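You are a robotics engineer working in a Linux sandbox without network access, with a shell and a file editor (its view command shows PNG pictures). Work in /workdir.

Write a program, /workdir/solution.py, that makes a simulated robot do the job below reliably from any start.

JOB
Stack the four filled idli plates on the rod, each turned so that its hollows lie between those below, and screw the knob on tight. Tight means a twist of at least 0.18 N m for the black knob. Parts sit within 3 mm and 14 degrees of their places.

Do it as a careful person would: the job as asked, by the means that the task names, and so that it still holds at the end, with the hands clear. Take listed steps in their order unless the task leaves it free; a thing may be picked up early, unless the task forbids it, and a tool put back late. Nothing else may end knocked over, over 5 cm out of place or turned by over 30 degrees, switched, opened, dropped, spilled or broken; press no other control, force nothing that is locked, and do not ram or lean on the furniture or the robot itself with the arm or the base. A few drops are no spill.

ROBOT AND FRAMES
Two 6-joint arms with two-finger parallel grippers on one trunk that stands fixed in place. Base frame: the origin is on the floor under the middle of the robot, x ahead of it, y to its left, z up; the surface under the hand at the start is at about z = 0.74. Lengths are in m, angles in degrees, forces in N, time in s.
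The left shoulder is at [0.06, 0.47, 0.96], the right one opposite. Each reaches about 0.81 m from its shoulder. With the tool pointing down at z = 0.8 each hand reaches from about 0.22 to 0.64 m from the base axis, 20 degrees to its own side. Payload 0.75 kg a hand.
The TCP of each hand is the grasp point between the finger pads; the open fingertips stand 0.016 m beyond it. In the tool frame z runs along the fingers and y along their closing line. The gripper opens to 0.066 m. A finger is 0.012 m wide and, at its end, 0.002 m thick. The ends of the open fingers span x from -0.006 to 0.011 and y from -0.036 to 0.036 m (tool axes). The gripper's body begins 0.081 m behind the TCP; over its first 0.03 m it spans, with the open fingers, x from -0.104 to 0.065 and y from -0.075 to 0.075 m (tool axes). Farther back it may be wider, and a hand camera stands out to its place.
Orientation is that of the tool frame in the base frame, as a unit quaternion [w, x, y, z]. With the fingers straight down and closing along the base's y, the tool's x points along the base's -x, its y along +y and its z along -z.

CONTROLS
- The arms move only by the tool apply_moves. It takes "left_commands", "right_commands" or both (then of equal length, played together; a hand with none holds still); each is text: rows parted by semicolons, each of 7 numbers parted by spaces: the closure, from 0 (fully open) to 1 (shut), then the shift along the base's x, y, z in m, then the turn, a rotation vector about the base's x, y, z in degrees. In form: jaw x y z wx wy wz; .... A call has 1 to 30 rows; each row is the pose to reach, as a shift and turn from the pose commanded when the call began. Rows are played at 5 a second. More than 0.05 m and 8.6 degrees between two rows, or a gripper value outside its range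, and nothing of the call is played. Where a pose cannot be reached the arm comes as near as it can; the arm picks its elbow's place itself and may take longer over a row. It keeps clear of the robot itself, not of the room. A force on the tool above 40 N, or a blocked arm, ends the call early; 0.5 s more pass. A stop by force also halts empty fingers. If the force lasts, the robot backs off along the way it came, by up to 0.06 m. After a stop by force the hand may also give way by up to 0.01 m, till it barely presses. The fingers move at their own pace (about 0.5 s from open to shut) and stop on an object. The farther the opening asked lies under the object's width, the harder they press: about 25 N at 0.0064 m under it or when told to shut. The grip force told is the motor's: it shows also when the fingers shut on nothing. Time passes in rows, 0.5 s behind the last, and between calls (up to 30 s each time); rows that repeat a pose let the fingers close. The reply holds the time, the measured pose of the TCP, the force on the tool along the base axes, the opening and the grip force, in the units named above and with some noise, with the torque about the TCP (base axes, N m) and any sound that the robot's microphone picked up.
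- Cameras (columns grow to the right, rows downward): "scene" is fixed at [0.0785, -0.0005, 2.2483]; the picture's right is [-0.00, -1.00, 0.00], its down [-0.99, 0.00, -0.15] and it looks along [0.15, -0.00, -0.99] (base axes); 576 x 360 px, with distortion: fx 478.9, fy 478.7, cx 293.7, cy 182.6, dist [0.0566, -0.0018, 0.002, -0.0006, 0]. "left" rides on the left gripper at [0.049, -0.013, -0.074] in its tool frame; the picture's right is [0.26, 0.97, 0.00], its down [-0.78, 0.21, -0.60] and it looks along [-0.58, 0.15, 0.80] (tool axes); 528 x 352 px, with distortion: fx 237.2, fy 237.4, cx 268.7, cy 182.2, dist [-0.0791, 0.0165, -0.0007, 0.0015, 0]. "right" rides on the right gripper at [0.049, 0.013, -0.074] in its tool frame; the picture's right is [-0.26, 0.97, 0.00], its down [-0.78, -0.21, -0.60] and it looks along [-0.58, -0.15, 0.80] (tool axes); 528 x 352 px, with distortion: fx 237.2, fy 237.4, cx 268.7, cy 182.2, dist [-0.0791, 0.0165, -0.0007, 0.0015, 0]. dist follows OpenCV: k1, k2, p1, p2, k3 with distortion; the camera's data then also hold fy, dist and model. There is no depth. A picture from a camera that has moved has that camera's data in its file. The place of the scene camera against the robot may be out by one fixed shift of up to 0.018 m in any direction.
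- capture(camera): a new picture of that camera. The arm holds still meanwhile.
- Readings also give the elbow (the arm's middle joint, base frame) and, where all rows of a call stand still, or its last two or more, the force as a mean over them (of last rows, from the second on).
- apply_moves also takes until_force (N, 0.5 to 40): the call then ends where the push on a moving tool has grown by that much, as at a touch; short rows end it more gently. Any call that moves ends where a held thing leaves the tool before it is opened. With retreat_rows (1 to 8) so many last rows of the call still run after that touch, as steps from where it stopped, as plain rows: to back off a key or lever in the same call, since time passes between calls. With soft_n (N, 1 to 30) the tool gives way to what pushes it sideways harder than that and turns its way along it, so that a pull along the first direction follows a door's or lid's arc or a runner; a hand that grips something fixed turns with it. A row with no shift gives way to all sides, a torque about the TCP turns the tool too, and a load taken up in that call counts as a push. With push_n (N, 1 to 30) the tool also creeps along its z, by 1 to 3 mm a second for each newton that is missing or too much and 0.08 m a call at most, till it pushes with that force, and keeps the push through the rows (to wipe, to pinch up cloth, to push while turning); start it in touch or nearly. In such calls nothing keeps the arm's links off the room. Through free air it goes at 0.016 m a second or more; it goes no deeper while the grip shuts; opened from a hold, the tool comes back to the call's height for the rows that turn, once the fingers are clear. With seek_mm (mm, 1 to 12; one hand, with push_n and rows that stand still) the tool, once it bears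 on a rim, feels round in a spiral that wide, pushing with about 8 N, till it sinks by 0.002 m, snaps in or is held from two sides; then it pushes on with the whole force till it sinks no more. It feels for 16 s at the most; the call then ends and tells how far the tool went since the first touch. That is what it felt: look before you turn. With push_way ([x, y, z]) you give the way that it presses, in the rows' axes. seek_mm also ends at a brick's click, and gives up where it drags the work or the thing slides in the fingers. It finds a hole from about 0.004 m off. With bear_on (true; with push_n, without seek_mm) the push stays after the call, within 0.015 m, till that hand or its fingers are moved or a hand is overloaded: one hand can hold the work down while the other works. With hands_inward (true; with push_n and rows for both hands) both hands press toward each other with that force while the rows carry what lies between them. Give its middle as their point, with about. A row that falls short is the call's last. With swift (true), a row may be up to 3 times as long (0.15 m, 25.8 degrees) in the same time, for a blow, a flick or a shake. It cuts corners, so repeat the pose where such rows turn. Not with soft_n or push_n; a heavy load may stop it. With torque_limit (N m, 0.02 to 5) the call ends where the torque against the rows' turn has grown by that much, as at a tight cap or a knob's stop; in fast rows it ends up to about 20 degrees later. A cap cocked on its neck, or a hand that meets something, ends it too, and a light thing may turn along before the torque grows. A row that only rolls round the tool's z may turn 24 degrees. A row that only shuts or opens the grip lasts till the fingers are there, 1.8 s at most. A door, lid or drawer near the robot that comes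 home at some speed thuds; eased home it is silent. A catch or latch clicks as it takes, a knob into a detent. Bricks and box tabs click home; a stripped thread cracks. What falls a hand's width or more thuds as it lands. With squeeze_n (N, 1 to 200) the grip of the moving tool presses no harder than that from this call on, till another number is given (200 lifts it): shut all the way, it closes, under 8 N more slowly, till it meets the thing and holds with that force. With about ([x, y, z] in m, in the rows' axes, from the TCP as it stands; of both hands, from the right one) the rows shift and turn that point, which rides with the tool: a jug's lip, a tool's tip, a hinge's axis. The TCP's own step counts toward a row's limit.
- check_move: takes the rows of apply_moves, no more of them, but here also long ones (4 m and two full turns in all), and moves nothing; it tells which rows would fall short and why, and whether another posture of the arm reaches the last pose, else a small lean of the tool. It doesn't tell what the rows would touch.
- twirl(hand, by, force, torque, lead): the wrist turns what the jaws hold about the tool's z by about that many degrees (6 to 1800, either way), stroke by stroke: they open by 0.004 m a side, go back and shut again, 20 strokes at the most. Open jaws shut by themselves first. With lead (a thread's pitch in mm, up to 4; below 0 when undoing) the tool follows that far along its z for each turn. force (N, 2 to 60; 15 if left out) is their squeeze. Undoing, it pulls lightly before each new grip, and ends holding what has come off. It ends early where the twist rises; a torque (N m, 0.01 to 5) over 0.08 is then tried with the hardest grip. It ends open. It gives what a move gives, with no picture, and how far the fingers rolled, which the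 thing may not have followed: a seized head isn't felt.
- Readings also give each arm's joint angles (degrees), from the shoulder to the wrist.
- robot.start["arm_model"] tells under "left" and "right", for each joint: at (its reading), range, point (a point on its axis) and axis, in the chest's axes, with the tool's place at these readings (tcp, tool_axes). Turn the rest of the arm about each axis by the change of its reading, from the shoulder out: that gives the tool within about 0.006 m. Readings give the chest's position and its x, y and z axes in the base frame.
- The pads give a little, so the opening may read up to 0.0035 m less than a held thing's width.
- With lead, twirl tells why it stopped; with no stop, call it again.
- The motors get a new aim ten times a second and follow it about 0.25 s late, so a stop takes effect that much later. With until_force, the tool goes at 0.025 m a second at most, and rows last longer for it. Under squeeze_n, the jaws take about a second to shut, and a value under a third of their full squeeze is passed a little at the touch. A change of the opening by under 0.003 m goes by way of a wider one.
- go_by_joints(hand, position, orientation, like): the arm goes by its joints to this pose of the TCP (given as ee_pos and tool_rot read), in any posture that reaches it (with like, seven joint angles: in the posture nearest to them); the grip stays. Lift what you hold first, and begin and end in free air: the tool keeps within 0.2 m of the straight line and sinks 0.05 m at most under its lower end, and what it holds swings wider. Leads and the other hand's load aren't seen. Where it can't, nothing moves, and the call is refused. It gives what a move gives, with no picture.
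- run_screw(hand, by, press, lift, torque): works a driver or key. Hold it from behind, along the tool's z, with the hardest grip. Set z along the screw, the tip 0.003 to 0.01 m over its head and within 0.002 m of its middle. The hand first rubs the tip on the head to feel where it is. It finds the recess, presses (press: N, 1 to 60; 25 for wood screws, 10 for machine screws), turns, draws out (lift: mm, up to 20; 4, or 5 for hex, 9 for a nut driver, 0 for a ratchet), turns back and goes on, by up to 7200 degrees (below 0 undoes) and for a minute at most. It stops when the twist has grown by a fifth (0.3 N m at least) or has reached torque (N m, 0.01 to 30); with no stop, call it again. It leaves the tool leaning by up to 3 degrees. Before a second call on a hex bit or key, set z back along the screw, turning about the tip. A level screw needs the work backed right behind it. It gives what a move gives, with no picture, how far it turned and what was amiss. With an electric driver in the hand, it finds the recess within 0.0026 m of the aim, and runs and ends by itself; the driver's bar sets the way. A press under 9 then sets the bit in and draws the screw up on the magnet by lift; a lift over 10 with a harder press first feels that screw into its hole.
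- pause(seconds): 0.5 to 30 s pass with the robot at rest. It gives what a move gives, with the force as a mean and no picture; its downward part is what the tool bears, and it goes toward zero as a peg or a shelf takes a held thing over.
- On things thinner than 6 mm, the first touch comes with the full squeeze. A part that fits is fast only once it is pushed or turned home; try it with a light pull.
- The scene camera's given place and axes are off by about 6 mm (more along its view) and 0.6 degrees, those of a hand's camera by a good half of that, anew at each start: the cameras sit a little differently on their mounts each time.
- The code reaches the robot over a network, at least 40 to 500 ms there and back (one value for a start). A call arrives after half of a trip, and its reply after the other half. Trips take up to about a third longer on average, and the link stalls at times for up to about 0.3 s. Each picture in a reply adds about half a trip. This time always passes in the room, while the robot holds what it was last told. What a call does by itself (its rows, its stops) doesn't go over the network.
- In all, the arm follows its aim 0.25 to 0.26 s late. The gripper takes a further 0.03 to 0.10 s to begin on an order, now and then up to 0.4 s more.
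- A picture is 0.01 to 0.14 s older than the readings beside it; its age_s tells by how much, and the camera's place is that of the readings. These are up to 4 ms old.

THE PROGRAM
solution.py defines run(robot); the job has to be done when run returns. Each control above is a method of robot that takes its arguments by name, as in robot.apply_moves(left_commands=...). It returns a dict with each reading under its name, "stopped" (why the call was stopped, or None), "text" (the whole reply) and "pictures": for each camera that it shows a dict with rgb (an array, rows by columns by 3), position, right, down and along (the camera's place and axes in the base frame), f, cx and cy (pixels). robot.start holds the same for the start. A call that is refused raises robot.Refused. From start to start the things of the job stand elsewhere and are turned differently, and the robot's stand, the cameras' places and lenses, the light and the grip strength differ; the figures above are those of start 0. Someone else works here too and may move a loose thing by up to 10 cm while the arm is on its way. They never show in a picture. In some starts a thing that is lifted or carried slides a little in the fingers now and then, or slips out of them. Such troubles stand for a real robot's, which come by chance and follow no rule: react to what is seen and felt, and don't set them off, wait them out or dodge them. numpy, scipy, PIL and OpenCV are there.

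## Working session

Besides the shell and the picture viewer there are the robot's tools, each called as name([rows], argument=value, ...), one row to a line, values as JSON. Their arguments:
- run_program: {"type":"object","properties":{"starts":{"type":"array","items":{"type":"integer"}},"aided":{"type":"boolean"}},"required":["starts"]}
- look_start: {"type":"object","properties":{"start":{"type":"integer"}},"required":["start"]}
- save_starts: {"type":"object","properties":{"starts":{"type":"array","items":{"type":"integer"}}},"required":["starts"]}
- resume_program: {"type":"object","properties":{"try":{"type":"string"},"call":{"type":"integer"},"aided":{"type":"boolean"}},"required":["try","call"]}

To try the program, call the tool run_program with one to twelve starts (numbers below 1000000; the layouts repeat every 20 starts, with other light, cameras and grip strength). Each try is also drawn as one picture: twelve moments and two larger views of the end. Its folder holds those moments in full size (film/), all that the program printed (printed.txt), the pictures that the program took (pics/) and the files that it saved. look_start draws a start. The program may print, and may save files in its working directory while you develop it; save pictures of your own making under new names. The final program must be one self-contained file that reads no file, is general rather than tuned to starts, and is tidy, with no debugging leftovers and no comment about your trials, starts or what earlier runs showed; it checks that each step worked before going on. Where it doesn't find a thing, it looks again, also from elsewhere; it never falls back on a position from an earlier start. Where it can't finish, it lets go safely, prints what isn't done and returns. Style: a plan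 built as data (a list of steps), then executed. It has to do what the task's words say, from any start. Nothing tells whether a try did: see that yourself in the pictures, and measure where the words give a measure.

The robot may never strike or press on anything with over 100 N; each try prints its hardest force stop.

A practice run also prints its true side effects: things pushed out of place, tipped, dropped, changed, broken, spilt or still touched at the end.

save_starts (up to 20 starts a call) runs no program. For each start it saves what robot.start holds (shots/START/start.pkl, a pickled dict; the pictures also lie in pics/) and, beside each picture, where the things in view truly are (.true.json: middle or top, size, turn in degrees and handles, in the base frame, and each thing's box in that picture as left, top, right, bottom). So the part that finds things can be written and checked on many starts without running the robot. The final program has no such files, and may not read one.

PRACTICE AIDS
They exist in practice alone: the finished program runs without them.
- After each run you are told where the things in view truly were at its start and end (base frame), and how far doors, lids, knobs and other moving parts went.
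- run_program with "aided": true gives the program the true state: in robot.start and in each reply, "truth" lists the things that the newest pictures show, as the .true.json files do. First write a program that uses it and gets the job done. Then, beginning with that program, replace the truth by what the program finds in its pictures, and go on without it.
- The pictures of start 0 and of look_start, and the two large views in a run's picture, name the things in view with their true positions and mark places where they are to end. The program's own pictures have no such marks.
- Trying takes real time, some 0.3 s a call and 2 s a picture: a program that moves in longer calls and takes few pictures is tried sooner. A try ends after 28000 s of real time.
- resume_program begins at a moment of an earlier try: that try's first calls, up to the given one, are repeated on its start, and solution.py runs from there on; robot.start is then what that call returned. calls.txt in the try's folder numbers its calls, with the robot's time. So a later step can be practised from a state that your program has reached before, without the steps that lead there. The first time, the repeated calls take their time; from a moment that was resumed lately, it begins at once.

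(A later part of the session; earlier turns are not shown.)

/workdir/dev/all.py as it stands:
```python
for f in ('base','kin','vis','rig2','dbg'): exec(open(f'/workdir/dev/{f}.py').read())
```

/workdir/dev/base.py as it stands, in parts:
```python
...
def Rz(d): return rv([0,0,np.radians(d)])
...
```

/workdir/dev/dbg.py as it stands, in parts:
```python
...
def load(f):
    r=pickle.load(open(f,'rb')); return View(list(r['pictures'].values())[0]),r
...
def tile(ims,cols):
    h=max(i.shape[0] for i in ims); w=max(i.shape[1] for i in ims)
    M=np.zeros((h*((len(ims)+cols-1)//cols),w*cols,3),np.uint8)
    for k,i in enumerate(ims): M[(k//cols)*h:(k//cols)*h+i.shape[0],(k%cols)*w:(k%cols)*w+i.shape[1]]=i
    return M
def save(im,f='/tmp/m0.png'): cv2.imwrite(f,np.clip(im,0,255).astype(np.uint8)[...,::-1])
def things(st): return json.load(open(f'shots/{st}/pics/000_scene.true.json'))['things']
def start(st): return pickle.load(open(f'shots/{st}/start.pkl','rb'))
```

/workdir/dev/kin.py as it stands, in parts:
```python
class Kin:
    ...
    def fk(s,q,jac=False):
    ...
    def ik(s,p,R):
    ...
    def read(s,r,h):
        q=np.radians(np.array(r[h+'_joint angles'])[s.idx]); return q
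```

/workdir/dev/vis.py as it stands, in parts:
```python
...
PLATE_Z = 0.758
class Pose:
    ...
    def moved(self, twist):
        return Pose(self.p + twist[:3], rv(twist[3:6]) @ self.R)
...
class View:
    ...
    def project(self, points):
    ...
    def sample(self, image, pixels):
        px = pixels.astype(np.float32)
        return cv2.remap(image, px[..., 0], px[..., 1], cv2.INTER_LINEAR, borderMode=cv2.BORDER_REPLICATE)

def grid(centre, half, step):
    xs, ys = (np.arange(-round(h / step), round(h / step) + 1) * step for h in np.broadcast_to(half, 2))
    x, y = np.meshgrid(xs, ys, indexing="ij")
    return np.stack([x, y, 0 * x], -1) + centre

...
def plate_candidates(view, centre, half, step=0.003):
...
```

```bash
cd /workdir; grep -v "^left_\|^chest\|elbow" runs/008_start14/printed.txt | head -50 | cut -c1-260; cat runs/008_start14/calls.txt | tail -12
```

```text
   truth [('idli stand rod', [0.369, -0.062, 0.835], -67.0, 0, {'foot_top_z': [0.74, 0.93]})]
right 0 err [ 3.4 -2.7  1.5] [ 0.4 -1.1  0.3] F [-5.7, -8.8, -5.1] q [47.7, 2.0, 0.0, 98.9, 0.0, 80.1, -4.3]
right 1 err [-0.4  3.5 -5.8] [-0.4  0.5  0.2] F [7.6, 10.2, 4.2] q [52.8, 35.5, 0.0, 52.7, 0.9, 94.1, 1.0]
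left 1 err [ 0.1 -1.  -0.8] [-0.1 -0.3 -0.9] F [-13.9, 11.6, -0.6] q [40.7, 27.7, 0.0, 79.8, 47.2, 56.4, -81.8]
   t 65.4 stand [0.369, -0.062, 0.835] -67.0 0 knob [0.372, -0.061, 0.968] 78.0 2 [0.951, 0.985] F [6.0, -0.2, -0.1] M [0.33, 0.59, -0.37] tcp [0.3751, -0.0638, 0.9786] 0.0303
   t 66.7 stand [0.369, -0.062, 0.835] -67.0 0 knob [0.37, -0.062, 0.959] 78.0 2 [0.941, 0.976] F [16.2, 13.9, 5.1] M [0.1, 0.68, -0.35] tcp [0.3736, -0.0647, 0.9691] 0.0303
   t 68.0 stand [0.369, -0.062, 0.835] -67.0 0 knob [0.369, -0.062, 0.955] 78.0 2 [0.937, 0.972] F [17.3, 14.7, 4.8] M [0.07, 0.67, -0.35] tcp [0.3728, -0.0647, 0.9652] 0.0303
   t 69.1 stand [0.369, -0.062, 0.835] -67.0 0 knob [0.369, -0.062, 0.95] 78.0 2 [0.933, 0.968] F [16.9, 15.5, 4.5] M [0.05, 0.64, -0.29] tcp [0.3721, -0.0647, 0.9605] 0.0303
   t 70.5 stand [0.369, -0.062, 0.835] -67.0 0 knob [0.369, -0.061, 0.949] 78.0 2 [0.932, 0.967] F [14.7, 12.2, 4.9] M [0.15, 0.66, -0.32] tcp [0.3724, -0.0642, 0.9598] 0.0303
   t 71.6 stand [0.369, -0.062, 0.835] -67.0 0 knob [0.369, -0.061, 0.949] 78.0 2 [0.932, 0.967] F [13.9, 12.0, 3.2] M [0.05, 0.67, -0.35] tcp [0.3724, -0.0642, 0.9596] 0.0303
   t 72.7 stand [0.369, -0.062, 0.835] -67.0 0 knob [0.369, -0.061, 0.949] 78.0 2 [0.932, 0.966] F [14.0, 11.7, 3.9] M [0.04, 0.69, -0.36] tcp [0.3726, -0.064, 0.959] 0.0303
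   t 73.8 stand [0.369, -0.062, 0.835] -67.0 0 knob [0.365, -0.059, 0.947] 79.0 2 [0.929, 0.964] F [10.4, 11.6, 6.3] M [-0.3, 0.17, -0.07] tcp [0.3685, -0.0619, 0.957] 0.0303
   t 74.9 stand [0.369, -0.062, 0.835] -67.0 0 knob [0.365, -0.059, 0.947] 79.0 2 [0.929, 0.964] F [11.9, 13.6, 8.3] M [-0.37, 0.32, -0.09] tcp [0.3685, -0.0619, 0.957] 0.0303
   t 76.0 stand [0.369, -0.062, 0.835] -67.0 0 knob [0.365, -0.059, 0.947] 79.0 2 [0.929, 0.964] F [11.9, 13.5, 9.5] M [-0.46, 0.36, -0.07] tcp [0.3685, -0.0618, 0.9569] 0.0303
   t 78.8 stand [0.369, -0.062, 0.835] -67.0 0 knob [0.361, -0.057, 0.944] 77.0 20 [0.921, 0.966] F [4.4, 5.1, 2.4] M [-0.27, 0.09, -0.02] tcp [0.3685, -0.0619, 0.9568] 0.0462
   t 82.9 stand [0.369, -0.062, 0.835] -67.0 0 knob [0.362, -0.058, 0.94] 75.0 32 [0.915, 0.965] F [2.1, 4.0, 1.8] M [-0.18, 0.06, 0.0] tcp [0.3684, -0.062, 0.9565] 0.0465
t: 114.3
right_ee_pos: [0.3673, -0.0611, 0.9538]
right_tool_rot: [-0.006, 0.879, 0.477, -0.024]
right_wrist_force: [2.1, 5.4, 2.1]
right_moment: [-0.21, -0.04, 0.04]
right_opening: 0.0303
right_gripper_force: 13.1
right_joint angles: [52.4, 34.7, 0.0, 58.9, 1.8, 88.6, 175.3]
fingers rolled: 153.0
strokes: 5
stopped: the arm has no room for the strokes
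   t 114.3 stand [0.367, -0.053, 0.835] -173.0 0 knob [0.367, -0.053, 0.938] -63.0 0 [0.921, 0.954] F [2.1, 5.4, 2.1] M [-0.21, -0.04, 0.04] tcp [0.3673, -0.0611, 0.9538] 0.0303
t: 165.1
right_ee_pos: [0.3683, -0.0622, 0.9851]
right_tool_rot: [-0.013, 0.879, 0.476, -0.03]
right_wrist_force: [-3.7, -3.4, -2.9]
right_moment: [0.16, -0.26, -0.04]
right_opening: 0.0659
right_gripper_force: 0.0
right_joint angles: [51.9, 34.8, 0.0, 52.9, 2.7, 94.8, 175.1]
stopped: the force on the tool changed by as much as was asked; the commanded pose is now the measured one
fingers rolled: 2.0
strokes: 2
   t 165.1 stand [0.367, -0.053, 0.835] -173.0 0 knob [0.367, -0.053, 0.938] -63.0 0 [0.921, 0.954] F [-3.7, -3.4, -2.9] M [0.16, -0.26, -0.04] tcp [0.3683, -0.0622, 0.9851] 0.0659
t: 170.1
right_ee_pos: [0.3682, -0.0623, 0.9865]
right_tool_rot: [-0.014, 0.879, 0.476, -0.03]
right_wrist_force: [3.0, 2.6, 0.2]
right_mean force: [2.15, 2.93, -0.28]
right_moment: [-0.15, 0.17, 0.01]
right_opening: 0.0009
right_gripper_force: 0.0
right_joint angles: [51.8, 34.7, 0.0, 52.7, 2.8, 95.0, 175.1]
fingers rolled: 0.0
56 74.9 s apply_moves
57 76.0 s apply_moves
58 76.2 s capture
59 78.8 s apply_moves
60 79.0 s capture
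61 82.9 s pause
62 114.3 s twirl
63 114.5 s capture
64 165.1 s twirl
65 165.3 s capture
66 170.1 s twirl
67 170.2 s capture
```

```bash
cd /workdir; cat > dev/jl.py <<'E'
def joint_log(logs,st,h,skip=0):
    S=start(st); K=Kin(S,h); out=[]
    p,R=K.fk(K.read(S,h)); cmd=Pose(p,R); n=0
    for name,kw,r,_ in logs:
        n+=1
        if h+'_ee_pos' not in r: continue
        q=K.read(r,h)
        if name=='apply_moves' and h+'_commands' in kw:
            row=np.array(kw[h+'_commands'].split(';')[-1].split(),float)
            cmd=cmd.moved(np.r_[row[1:4],np.radians(row[4:])])
        elif n>skip and name=='apply_moves': continue
        p,R,J,_=K.fk(q,True)
        if r['stopped'] or name in('twirl','go_by_joints'): cmd=Pose(p,R)
        qc=K.ik(cmd.p,cmd.R)
        tau=J.T@np.r_[r[h+'_wrist_force'],r[h+'_moment']]
        if n>skip: out.append((n,np.degrees(q),np.degrees((qc-q+np.pi)%(2*np.pi)-np.pi) if qc is not None else np.zeros(6),tau,r[h+'_ee_pos'],cmd.p))
    return out
E
python3 - <<'E'
exec(open('dev/all.py').read()); exec(open('dev/jl.py').read())
L=pickle.load(open('runs/007_start14/log.pkl','rb'))[:38]+pickle.load(open('runs/008_start14/log.pkl','rb'))
for n,q,d,tau,p,c in joint_log(L,14,'right',0): print(n,'q',np.round(q,1),'cmd-q',np.round(d,2),'tau',np.round(tau,2),np.round((c-p)*1000,1))
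E
```

```text
2 q [ 27.7   9.5  97.   37.8  51.3 -65.2] cmd-q [ 0.13  0.22 -0.68 -0.75 -0.89  0.46] tau [ 1.66  0.82  3.89 -0.54  2.18 -0.04] [4.9 1.  2.7]
3 q [ 29.2  18.5 101.8  62.8  37.4 -90.4] cmd-q [ 0.34  0.35  0.21  0.54 -1.14 -0.35] tau [-0.26 -1.59 -1.57  0.29 -0.11 -0.06] [ 1.2  1.3 -3.8]
4 q [ 29.3  19.  102.3  64.2  37.2 -91.5] cmd-q [ 0.45  0.15  0.53  0.05 -1.2   0.05] tau [-0.28 -2.37 -2.32  0.54 -0.47 -0.01] [-1.3  0.9 -4.9]
7 q [ 29.3  19.  102.4  64.2  37.2 -91.5] cmd-q [ 0.45  0.15  0.43  0.05 -1.2   0.05] tau [-0.14 -1.49 -1.4   0.33 -0.24 -0.01] [-0.8  0.8 -4. ]
8 q [ 34.7  29.8  94.2  66.4  32.5 -91. ] cmd-q [ 0.53  0.2  -0.98 -1.04 -1.12  1.55] tau [ 1.24 -0.87  2.48 -0.52  1.73 -0.1 ] [3.6 4.  2.8]
9 q [ 34.9  30.   92.5  64.8  32.5 -88.8] cmd-q [ 0.4   0.01 -0.51 -0.26 -1.13  0.38] tau [ 1.46 -0.32  2.76 -0.56  1.48 -0.09] [3.  3.1 2.7]
11 q [ 34.9  30.2  92.4  65.3  32.5 -89. ] cmd-q [ 0.4  -0.19 -0.41 -0.76 -1.13  0.58] tau [ 0.27 -1.1   0.79 -0.21  0.77 -0.03] [2.7 2.4 3.3]
13 q [ 34.9  29.6  91.6  59.4  34.1 -82.7] cmd-q [ 0.31 -2.76 -0.76 -0.77 -0.64  0.84] tau [-0.06  5.41  3.24 -0.65 -0.13  0.07] [ 4.   4.3 31.9]
14 q [ 34.9  27.4  90.7  58.9  35.2 -82. ] cmd-q [ 0.25 -2.98 -0.55 -0.37 -1.12  0.49] tau [-0.08  5.12  3.28 -0.69 -0.09  0.07] [ 4.5  2.8 33.5]
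15 q [ 43.2  13.9 110.1  69.3  24.8 -89. ] cmd-q [ 0.59 -2.46  0.17 -0.81 -1.33  0.92] tau [-2.02  2.54 -2.    0.14 -1.56 -0.05] [-0.6  1.2 20.1]
16 q [ 43.4  13.6 111.5  70.3  24.5 -90. ] cmd-q [ 0.58 -1.34 -0.07 -0.12 -1.07  0.38] tau [-0.94  2.5  -0.48  0.11 -0.9   0.08] [-0.   2.5 12.8]
17 q [  43.4   16.9  113.1   83.9   23.7 -105. ] cmd-q [ 0.47  0.2  -0.04  0.17 -1.15  0.46] tau [ 0.29 -0.97 -1.21  0.14  0.08 -0.05] [ 0.5  0.6 -1.5]
18 q [  43.4   18.   113.3   84.    23.4 -104.3] cmd-q [ 0.39  0.7  -0.4  -0.78 -1.12  0.99] tau [ 0.31 -2.17 -0.52  0.07  0.65 -0.02] [ 1.8  0.8 -5. ]
19 q [  43.4   18.4  113.3   82.7   23.4 -103.2] cmd-q [ 0.39  0.3  -0.4   0.52 -1.12 -0.11] tau [ 0.39 -0.43  1.38 -0.17  0.37  0.04] [ 2.7  1.8 -0.5]
20 q [ 37.    6.6 122.9  74.9  28.8 -98.9] cmd-q [ 0.28 -1.72  0.5  -0.03 -1.08  0.08] tau [-0.48  1.33 -2.15  0.47 -1.19  0.06] [-0.2 -1.2  9.8]
21 q [ 36.6  -5.4 110.2  14.8  60.5 -44.2] cmd-q [ 0.9  -1.11 -0.53 -1.73 -0.59  1.75] tau [-0.19  2.38  2.13 -0.31  0.16 -0.01] [ 1.3  2.3 10.2]
23 q [ 36.6  -5.4 110.   14.5  60.8 -44.1] cmd-q [ 0.9  -1.11 -0.33 -1.43 -0.89  1.65] tau [-0.44  2.19  1.96 -0.39  0.03 -0.  ] [1.2 2.7 9.2]
24 q [ 24.9  -9.1 143.   -0.4  43.7 -27.9] cmd-q [ 0.03  1.82  0.43 -1.7  -1.63  1.81] tau [-0.03 -1.21 -1.6   0.08 -0.1   0.05] [ 0.5 -4.  -8.9]
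25 q [ 22.7  -4.6 143.5  -0.4  41.3 -29.1] cmd-q [ 0.57  1.65  0.07 -1.37 -1.19  1.83] tau [ 0.22 -1.02 -0.91  0.18  0.21  0.05] [ 0.6 -0.5 -6.8]
26 q [ 22.8  -4.6 143.6   0.   41.3 -29.2] cmd-q [ 1.04  1.35 -0.31 -1.38 -0.84  2.1 ] tau [-0.25 -0.28  0.46 -0.24  0.46 -0.04] [ 1.3  1.8 -4.6]
28 q [ 22.8  -4.6 143.5   0.   41.3 -29.2] cmd-q [ 1.04  1.35 -0.21 -1.38 -0.84  2.1 ] tau [-0.05  0.07  0.71 -0.11  0.17 -0.04] [ 1.3  1.8 -4.6]
29 q [ 22.8   2.8 144.7   0.1  32.4 -29.2] cmd-q [ 1.58  1.96  0.19 -2.06 -1.76  3.03] tau [-0.16 -1.46 -1.82 -0.2  -0.32 -0.07] [-1.6  2.1 -8.3]
30 q [ 23.5   3.6 145.3   0.1  31.  -29.1] cmd-q [ 1.24  1.73  0.13 -2.12 -1.35  3.13] tau [-0.4  -1.69 -2.24 -0.18 -0.45  0.  ] [-1.9  0.6 -7.2]
31 q [ 23.5   3.6 145.5   0.1  31.  -29.1] cmd-q [ 1.04  1.47 -0.09 -2.33 -0.85  3.37] tau [ 0.19 -0.9  -1.74  0.1  -0.54  0.  ] [-0.7 -0.2 -5.6]
33 q [ 23.4   9.6 145.9   0.1  24.7 -29.1] cmd-q [ 0.93  1.76 -0.2  -3.19 -1.12  4.33] tau [ 0.25 -1.45 -1.4   0.01 -0.13 -0.05] [ 0.  -0.9 -7. ]
34 q [ 23.4   9.9 145.9  -0.4  23.9 -28.1] cmd-q [ 0.7   1.8  -0.18 -2.74 -0.79  3.28] tau [-0.11 -1.71 -1.94  0.01 -0.35  0.03] [-0.8 -1.1 -7. ]
36 q [ 23.4  10.1 146.   -0.5  23.9 -28.1] cmd-q [ 0.7   1.6  -0.28 -2.64 -0.79  3.28] tau [ 0.4  -1.35 -1.55  0.2  -0.38  0.05] [-0.3 -0.6 -6. ]
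38 q [ 23.3 -10.3 140.8  -0.4  51.3 -28.3] cmd-q [ 0.71 -0.14 -0.54 -0.9  -0.5   1.08] tau [-0.06  1.74  1.9  -0.14 -0.1  -0.05] [4.8 2.5 2.4]
40 q [ 23.3 -10.3 140.5  -0.4  51.8 -28.2] cmd-q [ 0.71 -0.14 -0.24 -0.9  -1.    0.98] tau [ 0.09  1.65  1.44  0.04 -0.45  0.03] [4.5 2.6 1.5]
41 q [47.7  2.  98.9  0.  80.1 -4.3] cmd-q [ 0.76  0.93 -1.21 -0.68  0.25  0.82] tau [-0.57  1.19  3.91 -0.46  1.82 -0.05] [1.1 5.3 0. ]
42 q [52.8 35.2 52.6  0.3 94.3  1. ] cmd-q [ 0.29  0.71 -1.7  -0.26  0.88  0.29] tau [ 0.25  2.05  4.68  0.01  3.36 -0.04] [-0.4  3.4  1.9]
43 q [52.8 35.5 52.7  0.9 94.1  1. ] cmd-q [ 0.1  -0.52 -0.53 -0.35  0.49  0.28] tau [ 0.02 -1.64 -3.37 -0.1  -2.23  0.01] [ 0.  -0.1  7.7]
47 q [51.9 35.5 52.8  0.9 94.1  1.9] cmd-q [ 1.   -0.52 -0.63 -0.35  0.49 -0.62] tau [-2.87  0.22 -0.54 -0.31 -0.61  0.34] [-6.5  5.2  8.3]
48 q [52.  35.5 54.8  0.8 92.7  2.1] cmd-q [ 1.04 -1.08 -0.9  -0.25  0.71 -0.69] tau [-2.57 -2.09 -5.34 -0.23 -3.79  0.32] [-7.1  5.4 13.8]
49 q [52.  35.4 55.6  0.8 92.   2.1] cmd-q [ 1.1  -1.12 -0.7  -0.25  0.55 -0.64] tau [-2.76 -1.98 -5.58 -0.32 -4.03  0.33] [-7.   5.4 13.7]
50 q [52.1 35.4 56.5  0.8 91.1  2. ] cmd-q [ 1.   -1.12 -0.82 -0.25  0.68 -0.54] tau [-2.31 -1.94 -5.68 -0.2  -4.12  0.27] [-6.3  5.4 14.4]
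52 q [52.1 35.3 56.8  0.8 90.7  2. ] cmd-q [ 1.   -1.02 -0.74 -0.25  0.7  -0.55] tau [-2.48 -2.22 -5.06 -0.18 -3.39  0.29] [-6.6  4.9 13.1]
53 q [52.1 35.3 56.8  0.8 90.6  2.1] cmd-q [ 1.   -1.02 -0.37 -0.25  0.42 -0.65] tau [-2.25 -1.27 -4.35 -0.14 -3.2   0.33] [-6.6  4.9 11.3]
54 q [52.1 35.3 57.   0.8 90.4  2.1] cmd-q [ 1.   -1.01 -0.2  -0.25  0.24 -0.65] tau [-2.39 -1.63 -4.51 -0.17 -3.14  0.34] [-6.8  4.7  9.9]
55 q [52.6 35.1 57.7  0.9 89.9  1.4] cmd-q [ 0.5  -0.8  -0.54 -0.35  0.37  0.04] tau [-0.74 -2.93 -4.81 -0.26 -2.7   0.08] [-2.7  2.6  9.9]
56 q [52.6 35.  57.9  0.9 89.7  1.4] cmd-q [ 0.5  -0.68 -0.38 -0.35  0.2   0.04] tau [-0.76 -3.81 -5.8  -0.17 -3.04  0.1 ] [-2.7  2.6  7.9]
57 q [52.6 34.9 58.1  0.9 89.4  1.4] cmd-q [ 0.5  -0.57 -0.23 -0.35  0.13  0.03] tau [-0.77 -4.34 -6.05 -0.21 -2.92  0.08] [-2.7  2.5  6. ]
59 q [52.6 34.8 58.2  0.9 89.4  1.4] cmd-q [ 0.5  -0.47 -0.33 -0.35  0.13  0.03] tau [-0.25 -0.98 -1.88 -0.16 -1.05  0.03] [-2.7  2.6  6.1]
61 q [52.5 34.8 58.3  0.9 89.3  1.4] cmd-q [ 0.6  -0.47 -0.43 -0.35  0.23  0.03] tau [ 0.38 -0.76 -1.31  0.1  -0.69  0.01] [-2.6  2.7  6.4]
62 q [ 52.4  34.7  58.9   1.8  88.6 175.3] cmd-q [ 0. -0.  0.  0. -0. -0.] tau [ 0.84 -0.96 -1.68  0.18 -0.95 -0.03] [-0.4 -0.   0.6]
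64 q [ 51.9  34.8  52.9   2.7  94.8 175.1] cmd-q [ 0. -0.  0. -0. -0. -0.] tau [0.42 1.07 1.49 0.03 0.68 0.03] [-0.5  0.  -0.1]
66 q [ 51.8  34.7  52.7   2.8  95.  175.1] cmd-q [ 0. -0.  0. -0. -0. -0.] tau [-0.41  0.23 -0.56 -0.11 -0.55 -0.  ] [ 0.  -0.3  0.5]
```

```bash
cd /workdir; python3 - <<'E'
exec(open('dev/all.py').read())
L=np.array([0.06,0.47]);R=np.array([0.06,-0.47])
def boxd(P,t):
    c=np.array(t['centre'][:2]); M=Rz(t['yaw'])[:2,:2]; l=np.abs((P-c)@M)-np.array(t['size'][:2])/2
    return np.linalg.norm(np.maximum(l,0),axis=-1)
for s in range(20):
    T=things(s); c=np.array([t for t in T if 'stand' in t['name']][0]['centre'][:2])
    trays=[t for t in T if 'tray' in t['name']]; pl=np.array([t['centre'][:2] for t in T if t['name']=='idli plate'])
    # table edge from the scene picture
    v=View(start(s)['pictures']['scene'])
    # correct camera by truth plates
    offs=[]
    for p in pl:
        cs=plate_candidates(v,np.r_[p,PLATE_Z],0.04)
        if cs and cs[0][0]>0.6: offs.append(cs[0][1].p[:2]-p)
    off=np.mean(offs,0) if offs else np.zeros(2)
    edges=[]
    for y in (-0.15,0,0.15):
        xs=np.arange(0.12,0.45,0.002); pts=np.stack([xs+off[0],0*xs+y+off[1],0*xs+0.74],1)
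        col=v.sample(v.rgb,v.project(pts)[None])[0]; w=(col[:,0]-col[:,2])/(col.sum(1)+1)>0.12
        edges.append(xs[np.argmax(w)])
    near=min(min((np.array(t['centre'][:2])+Rz(t['yaw'])[:2,:2]@(np.array([a,b])*t['size'][:2])/2)[0] for a in(-1,1) for b in(-1,1)) for t in trays)
    G=grid(np.array([0.42,0.03,0]),0.2,0.004)[...,:2]
    ok=(G[...,0]>near+0.045)
    for t in trays: ok&=boxd(G,t)>0.058+0.012
    for p in pl: ok&=np.linalg.norm(G-p,axis=-1)>0.172
    ok&=G[...,0]<c[0]+0.03
    out=''
    for nm,S,O in(('R',R,L),('L',L,R)):
        r=np.where(ok,np.linalg.norm(G-S,axis=-1),9); ij=np.unravel_index(r.argmin(),r.shape)
        out+=' | %s %.3f at %s other %.3f'%(nm,r.min(),np.round(G[ij],3),np.linalg.norm(G[ij]-O))
    print(s,c,'edge',np.round(edges,3),'traynear %.3f'%near,'minplate x %.3f'%pl[:,0].min(),out)
E
```

```text
0 [0.42 0.05] edge [0.19 0.19 0.19] traynear 0.241 minplate x 0.328  | R 0.546 at [0.29 0.03] other 0.499 | L 0.471 at [0.29 0.06] other 0.575
1 [0.46 0.09] edge [0.23 0.23 0.23] traynear 0.249 minplate x 0.354  | R 0.528 at [0.3 0. ] other 0.524 | L 0.398 at [0.3  0.15] other 0.663
2 [0.47 0.06] edge [0.12 0.23 0.23] traynear 0.278 minplate x 0.369  | R 0.576 at [0.32 0.04] other 0.503 | L 0.434 at [0.32 0.13] other 0.652
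3 [0.5  0.07] edge [0.28 0.26 0.28] traynear 0.350 minplate x 0.435  | R 0.622 at [0.4  0.05] other 0.535 | L 0.481 at [0.4  0.13] other 0.684
4 [0.52 0.04] edge [0.12 0.22 0.25] traynear 0.264 minplate x 0.368  | R 0.525 at [ 0.31 -0.01] other 0.542 | L 0.466 at [0.31 0.08] other 0.603
5 [0.42 0.  ] edge [0.18 0.18 0.45] traynear 0.224 minplate x 0.330  | R 0.456 at [ 0.27 -0.07] other 0.576 | L 0.467 at [0.27 0.05] other 0.565
6 [0.47 0.1 ] edge [0.12 0.22 0.23] traynear 0.264 minplate x 0.372  | R 0.596 at [0.31 0.07] other 0.473 | L 0.395 at [0.31 0.17] other 0.684
7 [0.53 0.1 ] edge [0.23 0.23 0.32] traynear 0.260 minplate x 0.356  | R 0.547 at [0.31 0.02] other 0.516 | L 0.437 at [0.31 0.11] other 0.631
8 [ 0.53 -0.03] edge [0.28 0.28 0.12] traynear 0.303 minplate x 0.403  | R 0.498 at [ 0.35 -0.07] other 0.610 | L 0.531 at [0.35 0.03] other 0.576
9 [ 0.47 -0.03] edge [0.23 0.23 0.12] traynear 0.267 minplate x 0.368  | R 0.463 at [ 0.31 -0.08] other 0.607 | L 0.490 at [0.31 0.05] other 0.578
10 [0.45 0.05] edge [0.23 0.23 0.22] traynear 0.272 minplate x 0.377  | R 0.532 at [ 0.32 -0.01] other 0.542 | L 0.474 at [0.32 0.07] other 0.603
11 [ 0.42 -0.01] edge [0.23 0.21 0.12] traynear 0.267 minplate x 0.376  | R 0.472 at [ 0.32 -0.07] other 0.601 | L 0.516 at [0.32 0.02] other 0.555
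12 [0.53 0.03] edge [0.28 0.28 0.44] traynear 0.309 minplate x 0.413  | R 0.544 at [ 0.36 -0.01] other 0.567 | L 0.475 at [0.36 0.1 ] other 0.640
13 [0.48 0.15] edge [0.22 0.19 0.18] traynear 0.224 minplate x 0.329  | R 0.629 at [0.27 0.12] other 0.407 | L 0.351 at [0.27 0.19] other 0.693
14 [ 0.47 -0.06] edge [0.18 0.18 0.19] traynear 0.219 minplate x 0.330  | R 0.414 at [ 0.26 -0.11] other 0.615 | L 0.518 at [ 0.26 -0.01] other 0.507
15 [0.41 0.02] edge [0.23 0.17 0.28] traynear 0.225 minplate x 0.328  | R 0.503 at [ 0.27 -0.01] other 0.528 | L 0.432 at [0.27 0.09] other 0.603
16 [0.44 0.09] edge [0.23 0.23 0.23] traynear 0.263 minplate x 0.364  | R 0.562 at [0.31 0.03] other 0.502 | L 0.424 at [0.31 0.13] other 0.646
17 [0.49 0.03] edge [0.23 0.19 0.12] traynear 0.260 minplate x 0.366  | R 0.491 at [ 0.31 -0.05] other 0.573 | L 0.474 at [0.31 0.07] other 0.591
18 [0.39 0.06] edge [0.18 0.19 0.19] traynear 0.235 minplate x 0.339  | R 0.519 at [ 0.28 -0.  ] other 0.522 | L 0.431 at [0.28 0.1 ] other 0.614
19 [0.48 0.1 ] edge [0.23 0.23 0.28] traynear 0.274 minplate x 0.375  | R 0.578 at [0.32 0.05] other 0.497 | L 0.412 at [0.32 0.15] other 0.672
```

```bash
cd /workdir; python3 - <<'E'
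exec(open('dev/all.py').read())
fs=sorted(glob.glob('runs/006_start15/snap_0[67]*.pkl'))+sorted(glob.glob('runs/008_start14/snap_0[13]*.pkl'))
ims=[cv2.resize(load(f)[0].rgb,None,fx=1.5,fy=1.5,interpolation=cv2.INTER_CUBIC) for f in fs]
save(tile(ims,2))
E
cat dev/fitfinger.py | head -70
```

```text
exec(open('dev/all.py').read())
from scipy.optimize import least_squares
V=[]
for st in range(20):
    s=start(st)
    for h in ('left','right'):
        v=View(s['pictures'][h]); v.pose=Pose(s[h+'_ee_pos'],quat_to_R(s[h+'_tool_rot'])).inv()@v.pose; v.h=h; v.half=s[h+'_opening']/2; V.append(v)
for h in ('left','right'):
    P=np.array([np.r_[v.pose.p*1000,np.degrees(Rot.from_matrix(v.pose.R).as_rotvec())] for v in V if v.h==h]); print(h,P.mean(0),P.std(0))
    m=P.mean(0)
    for v in V:
        if v.h==h: v.pose=Pose(m[:3]/1000,rv(np.radians(m[3:]))); v.nom=v.pose
v=V[2]
def bp(px,y):
    d=v.ray(np.array(px,float)); return v.pose.p+d*(y-v.pose.p[1])/d[1]
for px,y in (((192,125),-.033),((191,147),-.033),((145,238),-.033),((100,141),-.042),((343,162),.033),((334,179),.033),((344,238),.033),((440,219),.044)): print(bp(px,y)*1000)

# outline C-A-B-D for the finger near the camera and the far one; y from the inner face
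G=np.array([[[0.014,0.0055,-0.015],[0.0045,0,0.0150],[-0.006,0,0.0158],[-0.008,0,-0.015]],[[0.013,0.0075,-0.015],[0.0045,0,0.0150],[-0.0055,0,0.0150],[-0.012,0,-0.015]]])
N=[14,8,14]
def model(G,v):
    P=[];T=[]
    near=-1 if v.h=='left' else 1
    for g,s in zip(G,(near,-near)):
        g=(g+[0,v.half,0])*[1,s,1]
        for k in range(3):
            a,b=g[k],g[k+1]
            t=np.linspace(0.2,0.8,N[k])[:,None] if k==1 else np.linspace(0.08,0.92,N[k])[:,None]
            P.append(a+(b-a)*t); T.append(np.tile(unit(b-a)*s,(N[k],1)))
    return np.vstack(P),np.vstack(T)
X=np.zeros((40,3))
def coarse(v,G):
    P,T=model(G,v); sm=cv2.GaussianBlur(np.log(v.grey+20)*100,(0,0),1.2); px,n=outward(v,P,T)
    O=np.stack(np.meshgrid(*[np.arange(-10,10.1,1.0)/1000]*3,indexing='ij'),-1).reshape(-1,3)
    q=v.project(P[None]-O[:,None]); sc=np.clip(v.sample(sm,q+2*n)-v.sample(sm,q-2*n),-30,30).mean(1)
    return O[np.argmax(sc)]
for it,reach in enumerate((6,4,3,3,2,2,2)):
    if it in (0,3): X=np.array([coarse(v,G) for v in V])
    obs=[]
    for i,v in enumerate(V):
        P,T=model(G,v); px,n=outward(v,P-X[i],T); off,st=find_steps(v,-v.grey,px,n,reach)
        obs.append((px+off[:,None]*n,n,(st>5)))
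    G0=G.copy(); n=72+3
    def res(y,raw=False):
        Gy=y[:24].reshape(2,4,3); r=[]
        for i,v in enumerate(V):
            x=y[24+3*i:27+3*i]; q,nn,ok=obs[i]
            e=((v.project(model(Gy,v)[0]-x)-q)*nn).sum(1)*ok/max(0.3,reach/6)
            r+=[np.sign(e)*np.sqrt(np.log1p(e*e)),x/0.01]
        W=np.ones((2,4,3))*100; W[...,1]=1e6; W[:,[0,3],2]=1e6
        return np.concatenate(r+[((Gy-G0)*W).ravel(),(Gy[0,1:]-Gy[1,1:]).ravel()*np.array([1,1,1,1,1,1,1,1,1])*1e5,y[24:].reshape(40,3).mean(0)*1e5])
    y=np.r_[G.ravel(),X.ravel()]
    for k in range(6):
        r0=res(y); J=np.zeros((len(r0),144))
        for j in range(24): d=np.zeros(144); d[j]=1e-7; J[:,j]=(res(y+d)-r0)/1e-7
        for j in range(3):
            d=np.zeros(144); d[24+j::3]=1e-7; dr=(res(y+d)-r0)/1e-7
            for i in range(40): J[i*n:(i+1)*n,24+3*i+j]=dr[i*n:(i+1)*n]; J[-3+j,24+3*i+j]=1e5/40
        y=y-0.6*np.linalg.lstsq(J,r0,rcond=None)[0]
    G=y[:24].reshape(2,4,3); X=y[24:].reshape(40,3); print(np.median(np.abs(res(y)))*0.3,np.mean([o[2].mean() for o in obs]))
print(G*1000); print(X.std(0)*1000,np.abs(X).max(0)*1000)
print(X[::2].mean(0)*1000,X[1::2].mean(0)*1000); print(np.median(np.abs(res(y)[:40*n].reshape(40,n)),1)*.3)
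print(X[[6,7,30,31]]*1000)
pickle.dump((G,X),open('dev/finger.pkl','wb'))
```

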